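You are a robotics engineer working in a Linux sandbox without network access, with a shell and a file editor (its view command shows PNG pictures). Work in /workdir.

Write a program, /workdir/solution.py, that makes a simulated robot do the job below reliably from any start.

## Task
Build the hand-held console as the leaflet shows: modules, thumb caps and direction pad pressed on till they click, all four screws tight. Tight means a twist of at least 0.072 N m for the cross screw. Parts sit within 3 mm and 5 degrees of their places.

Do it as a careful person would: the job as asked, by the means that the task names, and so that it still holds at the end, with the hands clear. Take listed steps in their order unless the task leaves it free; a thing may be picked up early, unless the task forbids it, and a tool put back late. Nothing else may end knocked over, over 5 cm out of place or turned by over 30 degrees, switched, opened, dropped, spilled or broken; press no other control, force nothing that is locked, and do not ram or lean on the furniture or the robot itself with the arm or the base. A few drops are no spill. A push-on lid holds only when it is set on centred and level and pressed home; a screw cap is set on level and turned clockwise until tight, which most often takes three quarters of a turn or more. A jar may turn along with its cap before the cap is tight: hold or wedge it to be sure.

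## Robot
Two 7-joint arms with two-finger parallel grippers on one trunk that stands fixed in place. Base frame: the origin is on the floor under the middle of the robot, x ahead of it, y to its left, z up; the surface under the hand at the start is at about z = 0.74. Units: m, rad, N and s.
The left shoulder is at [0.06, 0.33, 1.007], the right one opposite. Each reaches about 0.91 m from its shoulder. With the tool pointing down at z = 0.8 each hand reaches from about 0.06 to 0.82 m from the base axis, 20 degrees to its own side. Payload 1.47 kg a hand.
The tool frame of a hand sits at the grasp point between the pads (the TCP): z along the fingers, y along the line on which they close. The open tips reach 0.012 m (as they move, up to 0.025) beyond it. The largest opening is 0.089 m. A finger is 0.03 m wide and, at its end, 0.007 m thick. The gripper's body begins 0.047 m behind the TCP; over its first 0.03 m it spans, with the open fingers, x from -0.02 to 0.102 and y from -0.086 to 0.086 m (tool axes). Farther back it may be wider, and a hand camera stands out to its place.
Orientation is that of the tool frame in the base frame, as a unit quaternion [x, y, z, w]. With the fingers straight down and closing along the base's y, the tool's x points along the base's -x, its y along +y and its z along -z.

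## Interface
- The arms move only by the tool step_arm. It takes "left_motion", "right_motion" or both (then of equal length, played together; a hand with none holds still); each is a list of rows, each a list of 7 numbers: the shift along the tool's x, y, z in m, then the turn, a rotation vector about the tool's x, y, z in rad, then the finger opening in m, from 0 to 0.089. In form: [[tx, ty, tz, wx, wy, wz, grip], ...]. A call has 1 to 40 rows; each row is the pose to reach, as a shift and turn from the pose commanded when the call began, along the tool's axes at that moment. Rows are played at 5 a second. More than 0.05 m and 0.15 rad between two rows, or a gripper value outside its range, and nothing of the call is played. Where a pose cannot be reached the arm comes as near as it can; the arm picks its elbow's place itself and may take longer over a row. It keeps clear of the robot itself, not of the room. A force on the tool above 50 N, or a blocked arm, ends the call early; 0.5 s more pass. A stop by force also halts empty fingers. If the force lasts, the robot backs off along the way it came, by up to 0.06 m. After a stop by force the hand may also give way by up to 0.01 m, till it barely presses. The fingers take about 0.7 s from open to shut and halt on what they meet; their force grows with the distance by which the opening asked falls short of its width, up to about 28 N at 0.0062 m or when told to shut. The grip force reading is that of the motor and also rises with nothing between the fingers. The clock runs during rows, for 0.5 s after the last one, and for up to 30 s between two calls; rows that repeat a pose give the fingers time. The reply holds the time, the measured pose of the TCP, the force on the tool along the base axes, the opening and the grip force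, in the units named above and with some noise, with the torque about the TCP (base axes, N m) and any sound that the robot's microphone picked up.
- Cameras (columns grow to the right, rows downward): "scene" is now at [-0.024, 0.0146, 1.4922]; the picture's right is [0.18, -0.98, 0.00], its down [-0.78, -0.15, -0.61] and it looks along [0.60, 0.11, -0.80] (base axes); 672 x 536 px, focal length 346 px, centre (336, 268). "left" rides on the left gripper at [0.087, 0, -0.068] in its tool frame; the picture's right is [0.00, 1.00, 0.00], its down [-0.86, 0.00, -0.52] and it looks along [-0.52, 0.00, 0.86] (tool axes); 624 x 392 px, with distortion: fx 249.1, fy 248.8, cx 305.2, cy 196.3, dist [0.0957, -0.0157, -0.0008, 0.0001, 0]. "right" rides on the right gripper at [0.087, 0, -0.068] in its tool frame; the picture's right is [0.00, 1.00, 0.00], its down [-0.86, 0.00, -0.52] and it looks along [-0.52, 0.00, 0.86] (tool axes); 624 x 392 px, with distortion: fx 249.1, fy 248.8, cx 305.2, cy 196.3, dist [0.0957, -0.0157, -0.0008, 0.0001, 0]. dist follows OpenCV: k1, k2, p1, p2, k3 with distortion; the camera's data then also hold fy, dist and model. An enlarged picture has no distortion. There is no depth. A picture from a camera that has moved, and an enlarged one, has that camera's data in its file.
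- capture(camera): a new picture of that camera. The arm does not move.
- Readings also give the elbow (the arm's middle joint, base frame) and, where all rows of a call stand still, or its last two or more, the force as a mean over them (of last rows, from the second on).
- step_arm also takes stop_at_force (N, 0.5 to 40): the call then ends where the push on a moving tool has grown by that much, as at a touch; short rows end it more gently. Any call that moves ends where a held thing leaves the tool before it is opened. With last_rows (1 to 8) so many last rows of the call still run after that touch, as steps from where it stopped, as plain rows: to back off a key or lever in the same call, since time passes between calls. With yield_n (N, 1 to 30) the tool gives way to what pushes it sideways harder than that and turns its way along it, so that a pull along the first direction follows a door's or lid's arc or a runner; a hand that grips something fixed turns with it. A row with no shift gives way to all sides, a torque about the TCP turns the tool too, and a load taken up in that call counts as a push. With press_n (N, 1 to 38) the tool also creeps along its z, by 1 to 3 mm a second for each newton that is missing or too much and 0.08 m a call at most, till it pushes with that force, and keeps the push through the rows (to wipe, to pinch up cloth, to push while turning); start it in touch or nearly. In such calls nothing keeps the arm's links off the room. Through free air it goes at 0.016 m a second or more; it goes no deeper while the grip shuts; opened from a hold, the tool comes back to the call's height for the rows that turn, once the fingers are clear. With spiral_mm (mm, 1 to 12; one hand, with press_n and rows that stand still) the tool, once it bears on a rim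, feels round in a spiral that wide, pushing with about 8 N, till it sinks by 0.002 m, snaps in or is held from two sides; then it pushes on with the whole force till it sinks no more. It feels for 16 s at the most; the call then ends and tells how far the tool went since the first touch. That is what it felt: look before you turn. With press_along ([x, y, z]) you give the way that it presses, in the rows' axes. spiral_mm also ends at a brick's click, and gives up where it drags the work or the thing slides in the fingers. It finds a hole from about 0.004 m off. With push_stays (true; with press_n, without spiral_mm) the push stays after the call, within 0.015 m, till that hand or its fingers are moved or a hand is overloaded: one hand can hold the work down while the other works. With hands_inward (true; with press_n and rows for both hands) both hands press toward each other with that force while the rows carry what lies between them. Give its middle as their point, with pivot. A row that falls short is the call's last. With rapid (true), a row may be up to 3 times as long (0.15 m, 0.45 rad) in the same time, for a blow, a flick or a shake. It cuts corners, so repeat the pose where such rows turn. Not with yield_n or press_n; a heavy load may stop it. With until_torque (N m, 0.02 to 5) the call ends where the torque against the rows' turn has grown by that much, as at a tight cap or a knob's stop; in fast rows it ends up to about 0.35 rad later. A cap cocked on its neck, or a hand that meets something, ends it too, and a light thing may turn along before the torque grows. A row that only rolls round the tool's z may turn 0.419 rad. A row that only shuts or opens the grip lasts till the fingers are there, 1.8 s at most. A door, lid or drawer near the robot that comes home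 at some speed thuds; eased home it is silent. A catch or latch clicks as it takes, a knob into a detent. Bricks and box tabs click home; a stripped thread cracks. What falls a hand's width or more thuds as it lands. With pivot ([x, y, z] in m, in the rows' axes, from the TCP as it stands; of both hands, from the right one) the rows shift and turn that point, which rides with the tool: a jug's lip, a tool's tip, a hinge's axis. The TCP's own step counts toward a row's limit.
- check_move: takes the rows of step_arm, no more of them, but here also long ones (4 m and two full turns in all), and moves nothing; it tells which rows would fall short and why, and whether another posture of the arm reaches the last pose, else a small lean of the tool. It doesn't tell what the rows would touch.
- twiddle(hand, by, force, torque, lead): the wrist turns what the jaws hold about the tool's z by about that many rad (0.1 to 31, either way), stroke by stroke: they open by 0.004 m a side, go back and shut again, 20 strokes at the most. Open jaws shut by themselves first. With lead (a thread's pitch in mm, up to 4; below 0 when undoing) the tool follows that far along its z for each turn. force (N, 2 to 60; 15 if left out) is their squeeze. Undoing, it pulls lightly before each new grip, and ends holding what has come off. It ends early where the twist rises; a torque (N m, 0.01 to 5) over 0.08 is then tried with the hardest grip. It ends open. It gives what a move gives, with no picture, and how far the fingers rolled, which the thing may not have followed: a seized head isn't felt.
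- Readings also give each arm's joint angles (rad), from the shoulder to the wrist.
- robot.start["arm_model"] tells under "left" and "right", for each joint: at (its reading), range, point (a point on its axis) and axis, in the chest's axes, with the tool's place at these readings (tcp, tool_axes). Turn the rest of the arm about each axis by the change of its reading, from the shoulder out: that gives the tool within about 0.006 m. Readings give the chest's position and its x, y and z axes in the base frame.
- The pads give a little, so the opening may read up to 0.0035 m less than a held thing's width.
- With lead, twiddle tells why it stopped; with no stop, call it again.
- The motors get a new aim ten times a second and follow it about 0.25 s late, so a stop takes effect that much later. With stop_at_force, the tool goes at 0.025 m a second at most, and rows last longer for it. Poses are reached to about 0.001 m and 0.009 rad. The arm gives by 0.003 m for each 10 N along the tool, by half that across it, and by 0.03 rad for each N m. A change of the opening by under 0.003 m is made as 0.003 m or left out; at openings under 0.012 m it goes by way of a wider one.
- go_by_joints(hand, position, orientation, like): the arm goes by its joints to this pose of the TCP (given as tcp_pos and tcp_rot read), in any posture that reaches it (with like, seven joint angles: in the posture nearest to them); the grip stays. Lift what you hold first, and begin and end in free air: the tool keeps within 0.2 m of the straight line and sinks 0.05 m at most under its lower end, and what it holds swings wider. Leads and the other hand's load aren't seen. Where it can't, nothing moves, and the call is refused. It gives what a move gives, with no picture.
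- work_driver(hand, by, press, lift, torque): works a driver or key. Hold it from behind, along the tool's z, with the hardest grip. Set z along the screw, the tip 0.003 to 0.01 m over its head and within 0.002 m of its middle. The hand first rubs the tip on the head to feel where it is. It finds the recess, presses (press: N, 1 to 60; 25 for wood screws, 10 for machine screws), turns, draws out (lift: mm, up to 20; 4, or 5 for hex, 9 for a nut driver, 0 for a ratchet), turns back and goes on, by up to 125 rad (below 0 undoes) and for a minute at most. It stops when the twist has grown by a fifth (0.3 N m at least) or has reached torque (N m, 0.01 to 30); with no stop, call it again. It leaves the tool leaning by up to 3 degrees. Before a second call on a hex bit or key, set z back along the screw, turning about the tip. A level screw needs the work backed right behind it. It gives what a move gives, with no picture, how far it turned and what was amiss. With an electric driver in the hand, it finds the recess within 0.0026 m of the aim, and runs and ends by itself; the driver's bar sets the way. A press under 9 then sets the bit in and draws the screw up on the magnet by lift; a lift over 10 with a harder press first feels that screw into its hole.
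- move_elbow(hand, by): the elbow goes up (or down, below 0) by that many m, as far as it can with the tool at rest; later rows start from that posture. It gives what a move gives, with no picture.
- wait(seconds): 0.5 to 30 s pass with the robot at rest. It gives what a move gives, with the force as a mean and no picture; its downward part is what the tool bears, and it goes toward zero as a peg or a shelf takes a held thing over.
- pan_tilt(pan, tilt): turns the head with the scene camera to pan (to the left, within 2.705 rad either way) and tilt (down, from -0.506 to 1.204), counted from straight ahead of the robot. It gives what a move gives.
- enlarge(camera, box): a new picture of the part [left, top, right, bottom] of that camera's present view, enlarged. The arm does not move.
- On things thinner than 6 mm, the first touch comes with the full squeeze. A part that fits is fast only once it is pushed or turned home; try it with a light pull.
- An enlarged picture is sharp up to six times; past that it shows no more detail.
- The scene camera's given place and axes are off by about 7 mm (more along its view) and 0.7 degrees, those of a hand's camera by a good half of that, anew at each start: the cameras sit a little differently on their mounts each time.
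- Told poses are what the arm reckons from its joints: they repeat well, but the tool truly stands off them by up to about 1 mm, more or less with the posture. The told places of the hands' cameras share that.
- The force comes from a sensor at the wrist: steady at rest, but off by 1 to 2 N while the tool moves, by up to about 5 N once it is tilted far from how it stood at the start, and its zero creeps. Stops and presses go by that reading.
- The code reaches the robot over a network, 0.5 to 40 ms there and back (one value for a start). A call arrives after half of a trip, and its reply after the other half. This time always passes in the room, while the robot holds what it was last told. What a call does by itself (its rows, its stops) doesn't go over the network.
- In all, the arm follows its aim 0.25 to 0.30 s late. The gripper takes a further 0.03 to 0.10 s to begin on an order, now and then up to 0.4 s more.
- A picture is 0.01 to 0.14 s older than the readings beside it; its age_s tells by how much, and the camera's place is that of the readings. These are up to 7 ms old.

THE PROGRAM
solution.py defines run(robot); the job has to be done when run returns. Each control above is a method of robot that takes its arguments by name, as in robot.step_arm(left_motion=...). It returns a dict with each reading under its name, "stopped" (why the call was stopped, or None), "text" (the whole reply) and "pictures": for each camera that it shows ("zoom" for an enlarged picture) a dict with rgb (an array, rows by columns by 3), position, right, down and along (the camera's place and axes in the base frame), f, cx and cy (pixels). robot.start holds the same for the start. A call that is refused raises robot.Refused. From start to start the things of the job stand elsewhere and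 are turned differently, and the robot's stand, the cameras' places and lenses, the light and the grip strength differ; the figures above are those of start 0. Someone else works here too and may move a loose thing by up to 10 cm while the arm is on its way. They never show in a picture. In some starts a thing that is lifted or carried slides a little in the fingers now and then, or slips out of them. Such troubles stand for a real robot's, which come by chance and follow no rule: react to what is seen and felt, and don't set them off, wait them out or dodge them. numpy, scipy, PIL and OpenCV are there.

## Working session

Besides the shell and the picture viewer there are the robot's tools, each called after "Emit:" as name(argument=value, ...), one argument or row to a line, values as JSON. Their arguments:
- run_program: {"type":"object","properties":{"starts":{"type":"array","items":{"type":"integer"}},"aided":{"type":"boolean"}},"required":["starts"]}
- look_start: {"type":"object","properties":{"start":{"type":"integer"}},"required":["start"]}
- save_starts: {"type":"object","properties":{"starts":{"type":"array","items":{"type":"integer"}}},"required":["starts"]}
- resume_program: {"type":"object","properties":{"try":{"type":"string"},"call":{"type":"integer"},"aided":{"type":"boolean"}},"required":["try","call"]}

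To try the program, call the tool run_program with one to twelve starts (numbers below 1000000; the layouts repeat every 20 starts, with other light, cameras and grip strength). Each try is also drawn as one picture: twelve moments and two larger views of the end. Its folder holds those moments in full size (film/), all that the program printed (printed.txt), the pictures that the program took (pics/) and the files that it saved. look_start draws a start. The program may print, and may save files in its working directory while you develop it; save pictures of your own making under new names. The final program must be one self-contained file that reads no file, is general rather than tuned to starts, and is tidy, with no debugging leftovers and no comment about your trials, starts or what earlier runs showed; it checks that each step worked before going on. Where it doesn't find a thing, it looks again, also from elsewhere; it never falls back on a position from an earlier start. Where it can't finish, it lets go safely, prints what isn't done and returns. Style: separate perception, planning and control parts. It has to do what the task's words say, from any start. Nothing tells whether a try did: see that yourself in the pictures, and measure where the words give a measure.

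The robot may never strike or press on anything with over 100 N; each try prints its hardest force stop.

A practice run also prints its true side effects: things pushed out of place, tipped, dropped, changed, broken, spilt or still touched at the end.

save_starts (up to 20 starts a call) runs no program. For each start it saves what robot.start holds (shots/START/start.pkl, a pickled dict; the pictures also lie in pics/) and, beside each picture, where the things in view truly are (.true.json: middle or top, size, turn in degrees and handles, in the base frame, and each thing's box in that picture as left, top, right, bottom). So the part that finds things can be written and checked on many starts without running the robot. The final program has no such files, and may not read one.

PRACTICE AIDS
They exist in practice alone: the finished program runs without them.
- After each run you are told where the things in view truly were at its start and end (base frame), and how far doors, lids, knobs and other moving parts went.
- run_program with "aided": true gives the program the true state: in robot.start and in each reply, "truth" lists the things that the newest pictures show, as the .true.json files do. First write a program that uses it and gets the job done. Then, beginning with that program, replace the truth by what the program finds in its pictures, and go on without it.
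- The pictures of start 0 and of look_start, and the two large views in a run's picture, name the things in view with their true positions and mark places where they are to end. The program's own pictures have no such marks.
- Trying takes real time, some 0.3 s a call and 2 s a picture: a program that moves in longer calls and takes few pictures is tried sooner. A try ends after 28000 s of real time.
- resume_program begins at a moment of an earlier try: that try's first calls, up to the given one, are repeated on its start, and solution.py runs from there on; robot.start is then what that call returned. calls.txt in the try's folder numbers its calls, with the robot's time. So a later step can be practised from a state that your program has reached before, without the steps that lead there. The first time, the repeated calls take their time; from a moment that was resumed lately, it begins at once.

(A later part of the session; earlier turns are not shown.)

```bash
cd /workdir; cat dev/harness.py; cat dev/m1.py; cat dev/m2.py; grep -n -B12 "did not close on the speaker" runs/078_start146/log.txt | sed 's/  */ /g' | cut -c1-200 | head -60
```

```text
# ---------------- dev harness
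import sys, glob, pickle, time, traceback, os, re
np.set_printoptions(precision=2, suppress=True, linewidth=220)
_LOG = open('log.txt', 'w', buffering=1)
_print = print
def print(*a):
    _print(*a, file=_LOG)
    if not str(a[0]).startswith(('short by', 'gauge', 'crown', 'seated', 'tug', 'head at', 'driven', 'twists')): _SAID.append(' '.join(map(str, a)))
_SAID = []
def log(*a): _print(*a, file=_LOG)
def fmt(X): return '(%.1f %.1f %.1f yaw %.1f tilt %.1f)' % (*(X[:3, 3] * 1e3), np.degrees(yaw_of(X)), np.degrees(tilt_of(X)))
SHAPES = {s.name + ('*' if s in (SCREW, DRIVER, BLADE) else ''): s for s in globals().values() if isinstance(s, Shape)}
class Spy:
    def __init__(s, r, n=0): s.r = r; s.n = n; s.start = r.start; s.Refused = r.Refused; s.t = time.time(); s.truth = {}; s.pics = 0
    def __getattr__(s, name):
        f = getattr(s.r, name)
        def call(**k):
            t = time.time()
            try: o = f(**k)
            except s.Refused as e: log('  REFUSED', name, e); s.n += COUNT_REFUSED; raise
            s.n += 1
            for x in o.get('truth', []) or []: s.truth.setdefault(x['name'], []).append(x)
            if name in ('enlarge', 'capture'):
                for p in o['pictures'].values(): p['n'] = s.n
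                return o
            side = k.get('hand') or ('left' if 'left_motion' in k else 'right')
            rows = k.get(side + '_motion'); rest = {a: b for a, b in k.items() if not a.endswith('motion') and a not in ('hand', 'position', 'orientation', 'like')}
            extra = ' | '.join(l for l in o['text'].split('\n') if l.strip() and not re.match(r'(time|left_|right_|chest|head pan|truth|left joints allow|right joints allow)', l))
            R = Rotation.from_quat(o[side + '_tcp_rot']).as_matrix()
            log('  #%d t%.0f r%.1f %s %s' % (s.n, o['time'], time.time() - t, name[:4], side[0]), '%dx%s' % (len(rows), np.array(rows[-1]) * 1e3) if rows else np.array(o[side + '_joint angles']), rest or '',
                'p', np.array(o[side + '_tcp_pos']) * 1e3, 'F', np.array(o[side + '_force']), 'M', np.array(o[side + '_moment']) * 1e3, 'w%.1f g%.0f' % (o[side + '_grip_width'] * 1e3, o[side + '_grasp_force']), extra[:400], 'STOP:' + o['stopped'] if o.get('stopped') else '')
            return o
        return call
COUNT_REFUSED = 1
_view = View.__init__
def _vinit(s, picture, *a, **k): _view(s, picture, *a, **k); s.n = picture.get('n', 0); s.picture = picture
View.__init__ = _vinit
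_FITS = []
_T0 = time.time()
def _show(x): return x.name if isinstance(x, Shape) else x.side if isinstance(x, Hand) else x.shape.name if isinstance(x, (Step, Found)) else fmt(x) if getattr(x, 'shape', 0) == (4, 4) else ('way %.2f %s' % (x.cost, x.hand.side if x.hand else '') + (' w%.0f gcost %.2f %s' % (x.grip.width * 1e3, x.grip.cost, 'odd tilt %.0f rest %.0f' % (np.degrees(np.pi - tilt_of(x.start @ x.grip.tool)), np.degrees(tilt_of(x.grip.rest))) if isinstance(x.grip, OddGrip) else '') if x.grip else '') + (' to ' + fmt(x.goal) if x.goal is not None else '')) if isinstance(x, Way) else ''
def _wrap(C, name):
    f = getattr(C, name)
    def g(s, *a, **k):
        if C is not Planner: log('>', name, *map(_show, a), '[%.0fs]' % (time.time() - _T0))
        r = f(s, *a, **k)
        if C is Planner and getattr(a[1], 'clutter', 0) is not None: log('>', name, _show(r))
        return r
    setattr(C, name, g)
for _C in (Workshop, Lookout, Handler, Fitter, Fastener):
    for _n in [n for n in vars(_C) if n[0] != '_' and n not in ('use', 'snaps', 'clicked', 'photograph_seat', 'holder', 'tip_height', 'persist', 'tasks', 'fitting', 'driver_back', 'work_through', 'hover_over') and not n.startswith('sight') and callable(getattr(_C, n))]: _wrap(_C, _n)
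_wrap(Planner, 'to_seat'); _wrap(Planner, 'to_relay')
_depth = [0]
def _spyfit(name):
    f = globals()[name]
    def g(shape, *a, **k):
        _depth[0] += 1
        try: r = f(shape, *a, **k)
        finally: _depth[0] -= 1
        if _depth[0] == 0:
            views = sum(a[0], []) if name == 'recognise_tumbled' else next(x for x in a if isinstance(x, list) and x and isinstance(x[0], View))
            rating, res = (r[0] if r else (0, None)) if isinstance(r, list) else r if isinstance(r, tuple) else (-1, r)
            if res is not None and len(views[0].covers):
                log('   ', name, shape.name, [v.n for v in views], fmt(res.pose), 'q%.2f s%.0f' % (res.quality, res.support), 'rating %.2f' % rating if rating >= 0 else '',
                    'moved', untwist(inverse(a[1]) @ res.pose @ inverse(a[0])) * 1e3 if name == 'held_fit' else untwist(inverse(a[0]) @ res.pose) * 1e3 if getattr(a[0], 'shape', 0) == (4, 4) else '')
                if len(views[0].covers): _FITS.append((name, [n for n, x in SHAPES.items() if x is shape][0], res.pose, a[0] if getattr(a[0], 'shape', 0) == (4, 4) else None, [(v.n, {k: x for k, x in v.picture.items() if k != 'rgb'}, v.mount, v.covers) for v in views]))
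        return r
    globals()[name] = g
for _n in ('fit', 'settle_fit', 'track', 'best_turn', 'recognise', 'held_fit', 'seated_fit', 'recognise_tumbled'): _spyfit(_n)
_bf = blade_fit
def blade_fit(pose, views, doubt, swinging):
    _depth[0] += 1
    try: r = _bf(pose, views, doubt, swinging)
    finally: _depth[0] -= 1
    log('    blade_fit', [v.n for v in views], 'q%.2f c%.2f' % (r.quality, tip_contrast(r.pose, views)), 'tip moved', apply(inverse(pose) @ r.pose, (0, 0, DRIVER_TIP)) * 1e3 + [0, 0, 103.3])
    _FITS.append(('blade', 'blade*', r.pose, pose, [(v.n, {k: x for k, x in v.picture.items() if k != 'rgb'}, v.mount, v.covers) for v in views]))
    return r
_cm = camera_mount
def camera_mount(s):
    r = _cm(s); log('    mount', untwist(r[0]) * 1e3, fmt(r[1]), np.array(r[2]) * 1e3); return r
_hm = head_mount
def head_mount(l):
    r = _hm(l); log('    head', untwist(r) * 1e3, len(l)); return r
class _P(pickle.Pickler):
    def persistent_id(s, o):
        if isinstance(o, Spy): return ('robot',)
        if isinstance(o, Shape): return ('shape', [n for n, x in SHAPES.items() if x is o][0])
        if isinstance(o, Survey): return ('survey', [v.picture for v in o.views], o.views[0].mount)
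        if isinstance(o, type) and o.__name__ in globals() and globals()[o.__name__] is o and o.__module__ == Workshop.__module__: return ('class', o.__name__)
def checkpoint(shop, tag):
    with open('ck_%s.pkl' % tag, 'wb') as f: _P(f).dump((shop.robot.n, shop))
    log('CHECKPOINT', tag, 'call', shop.robot.n)
def restore(robot, path):
    spy = Spy(robot)
    class U(pickle.Unpickler):
        def persistent_load(s, p):
            return spy if p[0] == 'robot' else SHAPES[p[1]] if p[0] == 'shape' else globals()[p[1]] if p[0] == 'class' else Survey([View(x, *p[2:]) for x in p[1]], BENCH)
    spy.n, shop = U(open(path, 'rb')).load()
    return shop
def resume(robot, path, n=None):
    shop = restore(robot, glob.glob('/workdir/runs/' + path)[0])
    if n: shop.robot.n = n
    if not hasattr(shop, 'handler'):
        shop.handler = Handler(shop.planner, shop.lookout)
        shop.fitter = Fitter(shop.console, shop.planner, shop.lookout, shop.handler)
        shop.fastener = Fastener(shop.hands, shop.console, shop.planner, shop.lookout, shop.handler)
    if not hasattr(shop.lookout, 'landmarks'): shop.lookout.landmarks = []; shop.lookout.room.half_width = 0.225
    for h in shop.hands:
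        if not hasattr(h.arm, 'barred'): a = h.arm; a.barred = []; a.posts = np.array([a.shoulder, a.shoulder * [1, -1, 1], a.shoulder * [-1, 0, 1]])[:, :2]
    if not hasattr(shop.lookout, 'once_free'): shop.lookout.once_free = 0.0; shop.lookout.room.survey = shop.lookout.survey
    if not hasattr(shop.fitter, 'snaps_before'): shop.fitter.snaps_before = {}; shop.fastener.begun = set()
    if not hasattr(shop.fitter, 'tried'): shop.fitter.tried = set()
    if 'left_tcp_pos' in robot.start:
        for h in shop.hands: h.note(robot.start); h.centre, h.moves = h.reading, 1
    return shop
def go(shop, first=0, last=99):
    tasks = shop.tasks(); persist = Workshop.persist
    def logged(s, action, arguments):
        k = next((k for k, t in enumerate(tasks) if t[1] == action and t[2] == arguments), None)
        if k is not None: log('TASK', k, tasks[k][0])
        ok = persist(s, action, arguments)
        if k is not None and ok: checkpoint(s, k)
        return ok
    Workshop.persist = logged
    rest = shop.work_through(tasks[first:last + 1])
    print('FAILED ' + rest[0][0] if rest else 'DONE')
    Workshop.persist = persist
    if last == 99: shop.stand_down()
def run(robot):
    try: main(robot)
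    except Exception: log(traceback.format_exc()); _SAID.append(" < ".join(f.name for f in traceback.extract_tb(sys.exc_info()[2])[::-1] if f.name != "g") + " " + repr(sys.exc_info()[1]))
    pickle.dump(_FITS, open('fits.pkl', 'wb'))
    _print('\n'.join(_SAID)[-1500:])
def dropping(shop, plan, seed, lean=(-0.3, 0.9), over=0.6):
    """dev: lets parts fall on purpose. plan: {part name: number of drops for each step}"""
    rng = np.random.default_rng(seed); count = {}
    offer = Fitter.offer
    def dropper(s, hand, step, seat):
        if count.get(step, 0) >= plan.get(step.shape.name, 0): return offer(s, hand, step, seat)
        count[step] = count.get(step, 0) + 1
        load = hand.load; big = step.shape.radius > 0.04
        for _ in range(200):
            if rng.random() < over: p = apply(s.console.pose, (rng.uniform(-.13, .13), rng.uniform(-.07, .07), 0))
            else:
                p = load.source[:3, 3] + rng.uniform(.1, .9) * (s.console.pose[:3, 3] - load.source[:3, 3])
            tool = hand.pose @ turn_z(rng.uniform(-.5, .5)) @ turn_y(rng.uniform(*lean) * (.15 if big else 1)) @ turn_x(rng.uniform(-.3, .3) * (.3 if big else 1))
            mid = apply(tool @ load.hold, load.shape.middle)
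            tool = shift(p[0] - mid[0], p[1] - mid[1], -0.2) @ tool
            tool = hand.raised(tool)
            if hand.arm.strain(tool) < 2 and hand.room.admits(tool, .089) and p[0] > s.lookout.survey.front_edge() + .085: break
        hand.travel(tool)
        pose = hand.pose @ load.hold; hand.load = None
        log('DROP', step.shape.name, fmt(pose), 'in console', fmt(inverse(s.console.pose) @ pose))
        hand.set_fingers(min(WIDE_OPEN, hand.width + 0.03))
        raise Slip(load.shape, pose)
    Fitter.offer = dropper
    travel = Hand.travel; left = [plan.get('screwdriver', 0)]; seen = set()
    def carrying(hand, target):
        load = hand.load; f = shop.fastener
        phase = (len(f.begun) > 0, )
        if load is not None and load.shape is LYING_DRIVER and load.width < .0295 and count.get(phase, 0) < left[0] and np.linalg.norm(target[:3, 3] - hand.pose[:3, 3]) > .1:
            count[phase] = count.get(phase, 0) + 1
            way = untwist(inverse(hand.pose) @ target)
            for _ in range(50):
                tool = hand.raised(hand.pose @ twist(way * rng.uniform(.1, 1)))
                if hand.arm.strain(tool) < 4 and hand.room.admits(tool, .089): break
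            travel(hand, tool)
            pose = hand.pose @ load.hold; hand.load = None
            log('DROP driver', fmt(pose), 'in console', fmt(inverse(shop.console.pose) @ pose))
            hand.set_fingers(min(WIDE_OPEN, hand.width + 0.03))
            raise Slip(load.shape, pose)
        return travel(hand, target)
    Hand.travel = carrying
    Workshop.TRIES = 4 + max(plan.values())
    find = Lookout.find
    def strict(s, shape):
        try: return find(s, shape)
        except Setback as e:
            if 'to be seen' in str(e): raise RuntimeError(str(e))
            raise
    Lookout.find = strict
def main(robot):
    go(Workshop(Spy(robot)))
def main(robot):
    # resumes at the checkpoint named in dev/ck.txt: "RUN K LAST"
    name, k, last = open('/workdir/dev/ck.txt').read().split()
    Workshop.TRIES = 3
    go(resume(robot, '%s*/ck_%s.pkl' % (name, k)), int(k) + 1, int(last))
237- #216 t264 r0.6 go_b r [ 0.69 -0.42 0.02 2.74 0.18 0.84 -0.15] p [ 275.6 -114.4 871. ] F [ 0.1 0.4 -0.3] M [-50. 40. 20.] w88.7 g0 
238- #217 t265 r0.6 go_b r [ 0.95 0.24 0.04 2.17 0.18 0.8 -0.51] p [300. 73.6 827.3] F [-0.1 -0.6 0.2] M [40. 10. 0.] w88.7 g0 
239- #218 t266 r0.4 step r 2x[ 0. 0. 0. 0. 0. 0. 40.] p [300.4 72.9 827.6] F [0.2 0. 0.2] M [-20. 30. 10.] w40.3 g0 
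240- settle_fit speaker [219] (305.9 124.3 745.7 yaw 61.5 tilt 16.2) q0.97 s62 moved [-0.51 -2.18 -1.33 -3.64 37.57 -0.02]
241- #220 t267 r0.3 step r 1x[-0.01 -1.17 -7.54 0. 0. 0. 40. ] p [300.8 73.3 835.1] F [ 0.1 -0.2 0.2] M [ 20. -10. -10.] w40.0 g0 
242- #221 t268 r0.4 step r 2x[ 51.08 -1.58 -0.28 5. -36.56 -1.28 40. ] p [309. 123.3 835.7] F [-0.1 -0.3 -0.3] M [30. 0. 0.] w40.0 g0 
243- #222 t270 r0.7 step r 4x[ 1.45 5.85 36.04 -0.53 -0.22 -0.89 40. ] {'stop_at_force': 5} p [309.7 124. 799.1] F [0.4 0.4 0.3] M [-50. 50. 10.] w40.0 g0 
244- settle_fit speaker [219, 223] (305.9 124.2 745.3 yaw 61.6 tilt 15.9) q0.96 s122 moved [-0.22 -0.09 -0.36 -0.86 6.32 0. ]
245- settle_fit speaker [223] (305.9 124.2 745.3 yaw 61.6 tilt 15.9) q0.95 s60 moved [ 0.04 0.02 0.02 0.79 -0.07 -0. ]
246- #224 t272 r0.4 step r 2x[ 0.74 3.9 -0.14 1.78 -8.5 -1.99 40. ] {'stop_at_force': 6} p [313.6 123.8 798.3] F [0.4 0. 0.4] M [ 0. 50. 0.] w40.0 g0 
247- #225 t276 r1.3 step r 17x[-0.02 -0.04 24.02 0.53 0.21 0.3 40. ] {'stop_at_force': 3.5} p [309.2 123.4 775. ] F [0.3 0. 0.2] M [-10. 40. 10.] w40.0 g0 
248- #226 t278 r1.2 step r 5x[ 0. 0. 0. 0. 0. 0. 20.] p [311.5 123.6 777.9] F [ 0. -0.1 2. ] M [30. 60. 0.] w20.3 g0 stopped in row 5 (right hand): the held thing left the tool; the commanded pose is 
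249:setback: the fingers did not close on the speaker
--
299- track speaker [274] (300.4 125.3 745.8 yaw 2.5 tilt 0.0) q0.92 s58 moved [ 1.59 -0.5 -0.86 0. 0.24 0. ]
300- #275 t332 r0.3 step r 1x[ 0.01 0.03 -11.67 0. 0. 0. 40. ] p [247.5 123.2 830.5] F [0.2 0.1 0.2] M [-10. 20. 0.] w40.3 g0 
301- #276 t333 r0.3 step r 2x[51.97 0.51 -0. 2.61 -1.51 -0.64 40. ] p [299.9 126.1 830.8] F [0.1 0.1 0.1] M [ 0. 0. 10.] w40.3 g0 
302- #277 t336 r0.7 step r 4x[-0.02 0.22 39.54 1.05 0.11 -0.14 40. ] {'stop_at_force': 5} p [300. 125.1 790.8] F [ 0.2 -0.2 0.4] M [30. 20. 10.] w40.3 g0 
303- settle_fit speaker [274, 278] (300.4 125.3 745.9 yaw 2.5 tilt 0.1) q0.87 s110 moved [ 0.02 -0.07 0.06 -1.15 -2.19 0. ]
304- settle_fit speaker [278] (300.1 125.0 745.5 yaw 2.5 tilt 0.1) q0.89 s56 moved [-0.36 -0.25 -0.38 1.18 0.51 -0. ]
305- #279 t338 r0.9 step r 11x[ 0. -0.19 15.95 -2.22 2.68 0.07 40. ] {'stop_at_force': 3.5} p [300.3 125.9 777.6] F [-0.3 -0.7 3.6] M [80. 90. 40.] w40.3 g1 
306- #280 t339 r0.5 step r 2x[-0.46 0.73 2.31 -9.27 2.82 -0.39 40. ] {'stop_at_force': 6} p [299.9 126.8 777.7] F [0.3 0.2 5.9] M [180. 140. 10.] w40.9 g1 
307- #281 t340 r0.5 step r 2x[-0.12 1.62 2.42 0.9 -4.97 -0.38 40. ] {'stop_at_force': 6} p [300.1 126.8 777.2] F [-0.3 1.5 9.2] M [260. 190. -10.] w41.2 g2 
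308- #282 t341 r0.6 step r 2x[-0.31 1.63 1.91 -7.23 0.86 1.61 40. ] {'stop_at_force': 6} p [300.1 126.2 777.1] F [-0.7 2.1 10.8] M [330. 230. 0.] w41.2 g3 
309- #283 t342 r0.5 step r 2x[-0.28 1.03 1.81 -9.23 0.82 1.6 40. ] {'stop_at_force': 6} p [300.1 127.3 777.1] F [-0.1 3. 12.7] M [400. 260. -30.] w41.6 g3 
310- #284 t345 r1.4 step r 5x[ 0. 0. 0. 0. 0. 0. 20.] p [301.2 126.6 778.4] F [ 0.5 -1.4 2.1] M [50. 80. 10.] w20.3 g0 stopped in row 5 (right hand): the held thing left the tool; the commanded pose i
311:setback: the fingers did not close on the speaker
```

```bash
cd /workdir; cat dev/mont.py; cd runs/079_start149/pics; python3 /workdir/dev/mont.py 3 0.7 1 134_zoom.png 136_zoom.png 139_zoom.png 143_zoom.png 162_zoom.png 166_zoom.png; ls | tr '\n' ' ' | cut -c1-1500; cat 143_zoom.json
```

```text
import sys,glob
from PIL import Image
def mont(files,out,cols=2,scale=1.0,gain=1.0):
    ims=[Image.open(f).convert('RGB') if isinstance(f,str) else Image.fromarray(f) for f in files]
    w=int(max(i.width for i in ims)*scale);h=int(max(i.height for i in ims)*scale)
    M=Image.new('RGB',(w*cols,h*((len(ims)+cols-1)//cols)))
    for k,i in enumerate(ims):
        if scale!=1: i=i.resize((int(i.width*scale),int(i.height*scale)),Image.LANCZOS)
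        if gain!=1: i=i.point(lambda v:int(255*(v/255)**(1/gain)))
        M.paste(i,((k%cols)*w,(k//cols)*h))
    M.save(out)
if __name__=='__main__':
    mont(sys.argv[4:],'/workdir/pics/m.png',int(sys.argv[1]),float(sys.argv[2]),float(sys.argv[3]))
000_left.json 000_left.png 000_right.json 000_right.png 000_scene.json 000_scene.png 010_scene.json 010_scene.png 011_zoom.json 011_zoom.png 012_zoom.json 012_zoom.png 013_zoom.json 013_zoom.png 014_zoom.json 014_zoom.png 015_zoom.json 015_zoom.png 016_zoom.json 016_zoom.png 017_zoom.json 017_zoom.png 018_zoom.json 018_zoom.png 023_zoom.json 023_zoom.png 024_zoom.json 024_zoom.png 025_zoom.json 025_zoom.png 027_zoom.json 027_zoom.png 031_zoom.json 031_zoom.png 032_zoom.json 032_zoom.png 036_zoom.json 036_zoom.png 037_zoom.json 037_zoom.png 040_zoom.json 040_zoom.png 041_zoom.json 041_zoom.png 046_zoom.json 046_zoom.png 047_zoom.json 047_zoom.png 051_zoom.json 051_zoom.png 052_zoom.json 052_zoom.png 056_zoom.json 056_zoom.png 057_zoom.json 057_zoom.png 061_zoom.json 061_zoom.png 063_zoom.json 063_zoom.png 078_zoom.json 078_zoom.png 079_zoom.json 079_zoom.png 083_zoom.json 083_zoom.png 084_zoom.json 084_zoom.png 085_zoom.json 085_zoom.png 088_zoom.json 088_zoom.png 089_zoom.json 089_zoom.png 093_zoom.json 093_zoom.png 094_zoom.json 094_zoom.png 099_zoom.json 099_zoom.png 100_zoom.json 100_zoom.png 105_zoom.json 105_zoom.png 106_zoom.json 106_zoom.png 110_zoom.json 110_zoom.png 111_zoom.json 111_zoom.png 119_scene.json 119_scene.png 120_zoom.json 120_zoom.png 121_zoom.json 121_zoom.png 122_zoom.json 122_zoom.png 123_zoom.json 123_zoom.png 124_zoom.json 124_zoom.png 125_zoom.json 125_zoom.png 126_zoom.json 126_zoom.png 127_zoom.json 127_zoom.png 132_zoom.json 132_zoom.png 133_zooTraceback (most recent call last):
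  File "/workdir/dev/mont.py", line 13, in <module>
    mont(sys.argv[4:],'/workdir/pics/m.png',int(sys.argv[1]),float(sys.argv[2]),float(sys.argv[3]))
    ~~~~^^^^^^^^^^^^^^^^^^^^^^^^^^^^^^^^^^^^^^^^^^^^^^^^^^^^^^^^^^^^^^^^^^^^^^^^^^^^^^^^^^^^^^^^^^^
  File "/workdir/dev/mont.py", line 4, in mont
    ims=[Image.open(f).convert('RGB') if isinstance(f,str) else Image.fromarray(f) for f in files]
         ~~~~~~~~~~^^^
    fp = builtins.open(filename, "rb")
FileNotFoundError: [Errno 2] No such file or directory: '139_zoom.png'
cat: 143_zoom.json: No such file or directory
```

View /workdir/pics/m.png

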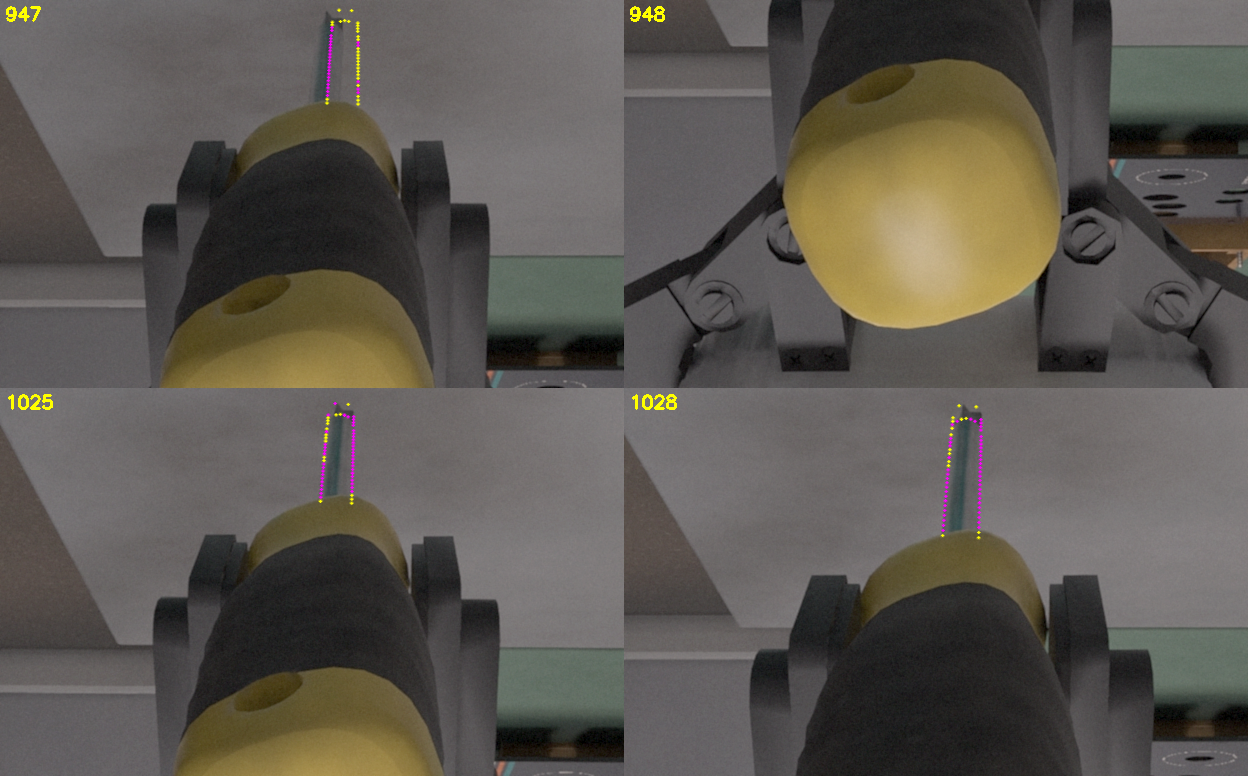

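```bash
cd /workdir/runs/079_start149/pics; ls *zoom.png | tr '\n' ' ' | sed 's/_zoom.png//g' | cut -c200-700; echo; F=$(ls *zoom.png | awk -F_ '$1>=132 && $1<=175' | head -12); echo $F; python3 /workdir/dev/mont.py 4 0.5 1.2 $F
```

```text
 133 134 136 141 150 151 156 157 158 161 166 177 178 182 183 184 188 192 202 203 208 209 210 212 216 226 227 232 233 234 237 242 250 251 256 257 258 261 265 274 275 279 280 281 285 289 299 300 304 305 306 309 314 323 324 329 330 331 334 338 347 348 352 353 354 359 360 361 362 363 364 365 366 370 374 383 384 388 389 390 395 396 397 398 399 400 401 402 406 410 420 421 425 426 427 432 433 434 435 436 437 438 439 443 447 

132_zoom.png 133_zoom.png 134_zoom.png 136_zoom.png 141_zoom.png 150_zoom.png 151_zoom.png 156_zoom.png 157_zoom.png 158_zoom.png 161_zoom.png 166_zoom.png
```

View /workdir/pics/m.png

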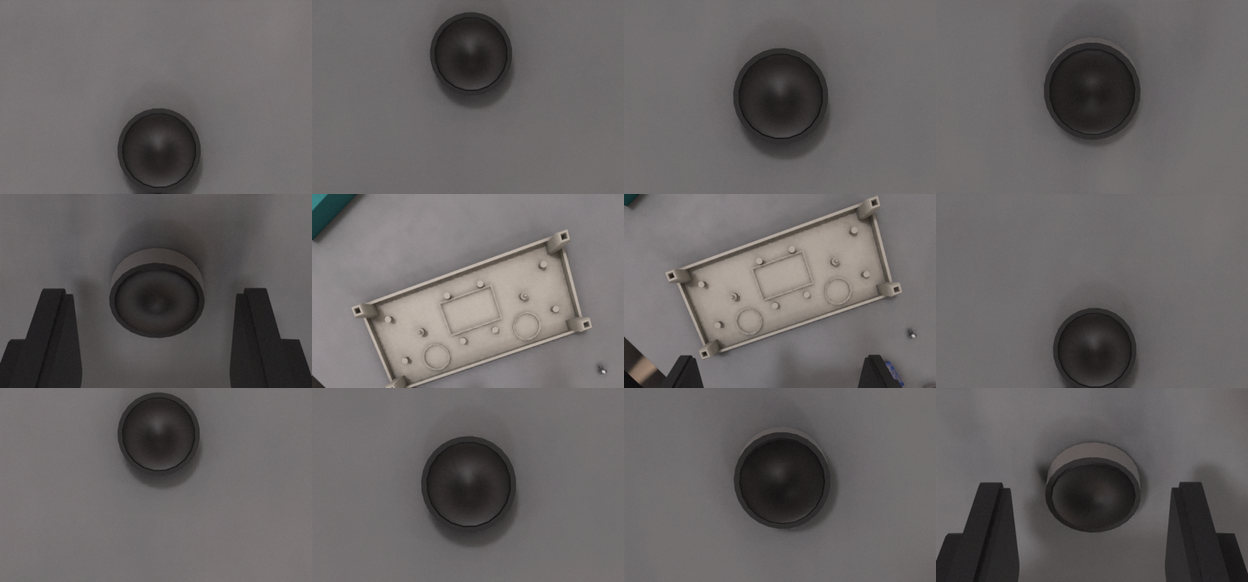

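```bash
cd /workdir && ls && cat dev/m1.py && cat dev/harness.py && wc -l src/*.py
```

```text
__pycache__
dev
ev
lg
ln
mk
pics
runs
shots
sm
solution.py
src
src_058
src_059
src_060
src_062
src_070
src_073
src_076
src_078
src_079
start0
def main(robot):
    go(Workshop(Spy(robot)))


# ---------------- dev harness
import sys, glob, pickle, time, traceback, os, re
np.set_printoptions(precision=2, suppress=True, linewidth=220)
_LOG = open('log.txt', 'w', buffering=1)
_print = print
def print(*a):
    _print(*a, file=_LOG)
    if not str(a[0]).startswith(('short by', 'gauge', 'crown', 'seated', 'tug', 'head at', 'driven', 'twists')): _SAID.append(' '.join(map(str, a)))
_SAID = []
def log(*a): _print(*a, file=_LOG)
def fmt(X): return '(%.1f %.1f %.1f yaw %.1f tilt %.1f)' % (*(X[:3, 3] * 1e3), np.degrees(yaw_of(X)), np.degrees(tilt_of(X)))
SHAPES = {s.name + ('*' if s in (SCREW, DRIVER, BLADE) else ''): s for s in globals().values() if isinstance(s, Shape)}
class Spy:
    def __init__(s, r, n=0): s.r = r; s.n = n; s.start = r.start; s.Refused = r.Refused; s.t = time.time(); s.truth = {}; s.pics = 0
    def __getattr__(s, name):
        f = getattr(s.r, name)
        def call(**k):
            t = time.time()
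            try: o = f(**k)
            except s.Refused as e: log('  REFUSED', name, e); s.n += COUNT_REFUSED; raise
            s.n += 1
            for x in o.get('truth', []) or []: s.truth.setdefault(x['name'], []).append(x)
            if name in ('enlarge', 'capture'):
                for p in o['pictures'].values(): p['n'] = s.n
                return o
            side = k.get('hand') or ('left' if 'left_motion' in k else 'right')
            rows = k.get(side + '_motion'); rest = {a: b for a, b in k.items() if not a.endswith('motion') and a not in ('hand', 'position', 'orientation', 'like')}
            extra = ' | '.join(l for l in o['text'].split('\n') if l.strip() and not re.match(r'(time|left_|right_|chest|head pan|truth|left joints allow|right joints allow)', l))
            R = Rotation.from_quat(o[side + '_tcp_rot']).as_matrix()
            log('  #%d t%.0f r%.1f %s %s' % (s.n, o['time'], time.time() - t, name[:4], side[0]), '%dx%s' % (len(rows), np.array(rows[-1]) * 1e3) if rows else np.array(o[side + '_joint angles']), rest or '',
                'p', np.array(o[side + '_tcp_pos']) * 1e3, 'F', np.array(o[side + '_force']), 'M', np.array(o[side + '_moment']) * 1e3, 'w%.1f g%.0f' % (o[side + '_grip_width'] * 1e3, o[side + '_grasp_force']), extra[:400], 'STOP:' + o['stopped'] if o.get('stopped') else '')
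            return o
        return call
COUNT_REFUSED = 1
_view = View.__init__
def _vinit(s, picture, *a, **k): _view(s, picture, *a, **k); s.n = picture.get('n', 0); s.picture = picture
View.__init__ = _vinit
_FITS = []
_T0 = time.time()
def _show(x): return x.name if isinstance(x, Shape) else x.side if isinstance(x, Hand) else x.shape.name if isinstance(x, (Step, Found)) else fmt(x) if getattr(x, 'shape', 0) == (4, 4) else ('way %.2f %s' % (x.cost, x.hand.side if x.hand else '') + (' w%.0f gcost %.2f %s' % (x.grip.width * 1e3, x.grip.cost, 'odd tilt %.0f rest %.0f' % (np.degrees(np.pi - tilt_of(x.start @ x.grip.tool)), np.degrees(tilt_of(x.grip.rest))) if isinstance(x.grip, OddGrip) else '') if x.grip else '') + (' to ' + fmt(x.goal) if x.goal is not None else '')) if isinstance(x, Way) else ''
def _wrap(C, name):
    f = getattr(C, name)
    def g(s, *a, **k):
        if C is not Planner: log('>', name, *map(_show, a), '[%.0fs]' % (time.time() - _T0))
        r = f(s, *a, **k)
        if C is Planner and getattr(a[1], 'clutter', 0) is not None: log('>', name, _show(r))
        return r
    setattr(C, name, g)
for _C in (Workshop, Lookout, Handler, Fitter, Fastener):
    for _n in [n for n in vars(_C) if n[0] != '_' and n not in ('use', 'snaps', 'clicked', 'photograph_seat', 'holder', 'tip_height', 'persist', 'tasks', 'fitting', 'driver_back', 'work_through', 'hover_over') and not n.startswith('sight') and callable(getattr(_C, n))]: _wrap(_C, _n)
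_wrap(Planner, 'to_seat'); _wrap(Planner, 'to_relay')
_depth = [0]
def _spyfit(name):
    f = globals()[name]
    def g(shape, *a, **k):
        _depth[0] += 1
        try: r = f(shape, *a, **k)
        finally: _depth[0] -= 1
        if _depth[0] == 0:
            views = sum(a[0], []) if name == 'recognise_tumbled' else next(x for x in a if isinstance(x, list) and x and isinstance(x[0], View))
            rating, res = (r[0] if r else (0, None)) if isinstance(r, list) else r if isinstance(r, tuple) else (-1, r)
            if res is not None and len(views[0].covers):
                log('   ', name, shape.name, [v.n for v in views], fmt(res.pose), 'q%.2f s%.0f' % (res.quality, res.support), 'rating %.2f' % rating if rating >= 0 else '',
                    'moved', untwist(inverse(a[1]) @ res.pose @ inverse(a[0])) * 1e3 if name == 'held_fit' else untwist(inverse(a[0]) @ res.pose) * 1e3 if getattr(a[0], 'shape', 0) == (4, 4) else '')
                if len(views[0].covers): _FITS.append((name, [n for n, x in SHAPES.items() if x is shape][0], res.pose, a[0] if getattr(a[0], 'shape', 0) == (4, 4) else None, [(v.n, {k: x for k, x in v.picture.items() if k != 'rgb'}, v.mount, v.covers) for v in views]))
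        return r
    globals()[name] = g
for _n in ('fit', 'settle_fit', 'track', 'best_turn', 'recognise', 'held_fit', 'seated_fit', 'recognise_tumbled'): _spyfit(_n)
_bf = blade_fit
def blade_fit(pose, views, doubt, swinging):
    _depth[0] += 1
    try: r = _bf(pose, views, doubt, swinging)
    finally: _depth[0] -= 1
    log('    blade_fit', [v.n for v in views], 'q%.2f c%.2f' % (r.quality, tip_contrast(r.pose, views)), 'tip moved', apply(inverse(pose) @ r.pose, (0, 0, DRIVER_TIP)) * 1e3 + [0, 0, 103.3])
    _FITS.append(('blade', 'blade*', r.pose, pose, [(v.n, {k: x for k, x in v.picture.items() if k != 'rgb'}, v.mount, v.covers) for v in views]))
    return r
_cm = camera_mount
def camera_mount(s):
    r = _cm(s); log('    mount', untwist(r[0]) * 1e3, fmt(r[1]), np.array(r[2]) * 1e3); return r
_hm = head_mount
def head_mount(l):
    r = _hm(l); log('    head', untwist(r) * 1e3, len(l)); return r
class _P(pickle.Pickler):
    def persistent_id(s, o):
        if isinstance(o, Spy): return ('robot',)
        if isinstance(o, Shape): return ('shape', [n for n, x in SHAPES.items() if x is o][0])
        if isinstance(o, Survey): return ('survey', [v.picture for v in o.views], o.views[0].mount)
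        if isinstance(o, type) and o.__name__ in globals() and globals()[o.__name__] is o and o.__module__ == Workshop.__module__: return ('class', o.__name__)
def checkpoint(shop, tag):
    with open('ck_%s.pkl' % tag, 'wb') as f: _P(f).dump((shop.robot.n, shop))
    log('CHECKPOINT', tag, 'call', shop.robot.n)
def restore(robot, path):
    spy = Spy(robot)
    class U(pickle.Unpickler):
        def persistent_load(s, p):
            return spy if p[0] == 'robot' else SHAPES[p[1]] if p[0] == 'shape' else globals()[p[1]] if p[0] == 'class' else Survey([View(x, *p[2:]) for x in p[1]], BENCH)
    spy.n, shop = U(open(path, 'rb')).load()
    return shop
def resume(robot, path, n=None):
    shop = restore(robot, glob.glob('/workdir/runs/' + path)[0])
    if n: shop.robot.n = n
    if not hasattr(shop, 'handler'):
        shop.handler = Handler(shop.planner, shop.lookout)
        shop.fitter = Fitter(shop.console, shop.planner, shop.lookout, shop.handler)
        shop.fastener = Fastener(shop.hands, shop.console, shop.planner, shop.lookout, shop.handler)
    if not hasattr(shop.lookout, 'landmarks'): shop.lookout.landmarks = []; shop.lookout.room.half_width = 0.225
    for h in shop.hands:
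        if not hasattr(h.arm, 'barred'): a = h.arm; a.barred = []; a.posts = np.array([a.shoulder, a.shoulder * [1, -1, 1], a.shoulder * [-1, 0, 1]])[:, :2]
    if not hasattr(shop.lookout, 'once_free'): shop.lookout.once_free = 0.0; shop.lookout.room.survey = shop.lookout.survey
    if not hasattr(shop.fitter, 'snaps_before'): shop.fitter.snaps_before = {}; shop.fastener.begun = set()
    if not hasattr(shop.fitter, 'tried'): shop.fitter.tried = set()
    if 'left_tcp_pos' in robot.start:
        for h in shop.hands: h.note(robot.start); h.centre, h.moves = h.reading, 1
    return shop
def go(shop, first=0, last=99):
    tasks = shop.tasks(); persist = Workshop.persist
    def logged(s, action, arguments):
        k = next((k for k, t in enumerate(tasks) if t[1] == action and t[2] == arguments), None)
        if k is not None: log('TASK', k, tasks[k][0])
        ok = persist(s, action, arguments)
        if k is not None and ok: checkpoint(s, k)
        return ok
    Workshop.persist = logged
    rest = shop.work_through(tasks[first:last + 1])
    print('FAILED ' + rest[0][0] if rest else 'DONE')
    Workshop.persist = persist
    if last == 99: shop.stand_down()
def run(robot):
    try: main(robot)
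    except Exception: log(traceback.format_exc()); _SAID.append(" < ".join(f.name for f in traceback.extract_tb(sys.exc_info()[2])[::-1] if f.name != "g") + " " + repr(sys.exc_info()[1]))
    pickle.dump(_FITS, open('fits.pkl', 'wb'))
    _print('\n'.join(_SAID)[-1500:])
def dropping(shop, plan, seed, lean=(-0.3, 0.9), over=0.6):
    """dev: lets parts fall on purpose. plan: {part name: number of drops for each step}"""
    rng = np.random.default_rng(seed); count = {}
    offer = Fitter.offer
    def dropper(s, hand, step, seat):
        if count.get(step, 0) >= plan.get(step.shape.name, 0): return offer(s, hand, step, seat)
        count[step] = count.get(step, 0) + 1
        load = hand.load; big = step.shape.radius > 0.04
        for _ in range(200):
            if rng.random() < over: p = apply(s.console.pose, (rng.uniform(-.13, .13), rng.uniform(-.07, .07), 0))
            else:
                p = load.source[:3, 3] + rng.uniform(.1, .9) * (s.console.pose[:3, 3] - load.source[:3, 3])
            tool = hand.pose @ turn_z(rng.uniform(-.5, .5)) @ turn_y(rng.uniform(*lean) * (.15 if big else 1)) @ turn_x(rng.uniform(-.3, .3) * (.3 if big else 1))
            mid = apply(tool @ load.hold, load.shape.middle)
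            tool = shift(p[0] - mid[0], p[1] - mid[1], -0.2) @ tool
            tool = hand.raised(tool)
            if hand.arm.strain(tool) < 2 and hand.room.admits(tool, .089) and p[0] > s.lookout.survey.front_edge() + .085: break
        hand.travel(tool)
        pose = hand.pose @ load.hold; hand.load = None
        log('DROP', step.shape.name, fmt(pose), 'in console', fmt(inverse(s.console.pose) @ pose))
        hand.set_fingers(min(WIDE_OPEN, hand.width + 0.03))
        raise Slip(load.shape, pose)
    Fitter.offer = dropper
    travel = Hand.travel; left = [plan.get('screwdriver', 0)]; seen = set()
    def carrying(hand, target):
        load = hand.load; f = shop.fastener
        phase = (len(f.begun) > 0, )
        if load is not None and load.shape is LYING_DRIVER and load.width < .0295 and count.get(phase, 0) < left[0] and np.linalg.norm(target[:3, 3] - hand.pose[:3, 3]) > .1:
            count[phase] = count.get(phase, 0) + 1
            way = untwist(inverse(hand.pose) @ target)
            for _ in range(50):
                tool = hand.raised(hand.pose @ twist(way * rng.uniform(.1, 1)))
                if hand.arm.strain(tool) < 4 and hand.room.admits(tool, .089): break
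            travel(hand, tool)
            pose = hand.pose @ load.hold; hand.load = None
            log('DROP driver', fmt(pose), 'in console', fmt(inverse(shop.console.pose) @ pose))
            hand.set_fingers(min(WIDE_OPEN, hand.width + 0.03))
            raise Slip(load.shape, pose)
        return travel(hand, target)
    Hand.travel = carrying
    Workshop.TRIES = 4 + max(plan.values())
    find = Lookout.find
    def strict(s, shape):
        try: return find(s, shape)
        except Setback as e:
            if 'to be seen' in str(e): raise RuntimeError(str(e))
            raise
    Lookout.find = strict
   100 src/a_geometry.py
   320 src/b_models.py
   328 src/c_vision.py
   435 src/d_survey.py
   633 src/e_planning.py
   357 src/f_control.py
   872 src/g_job.py
  3045 total
```

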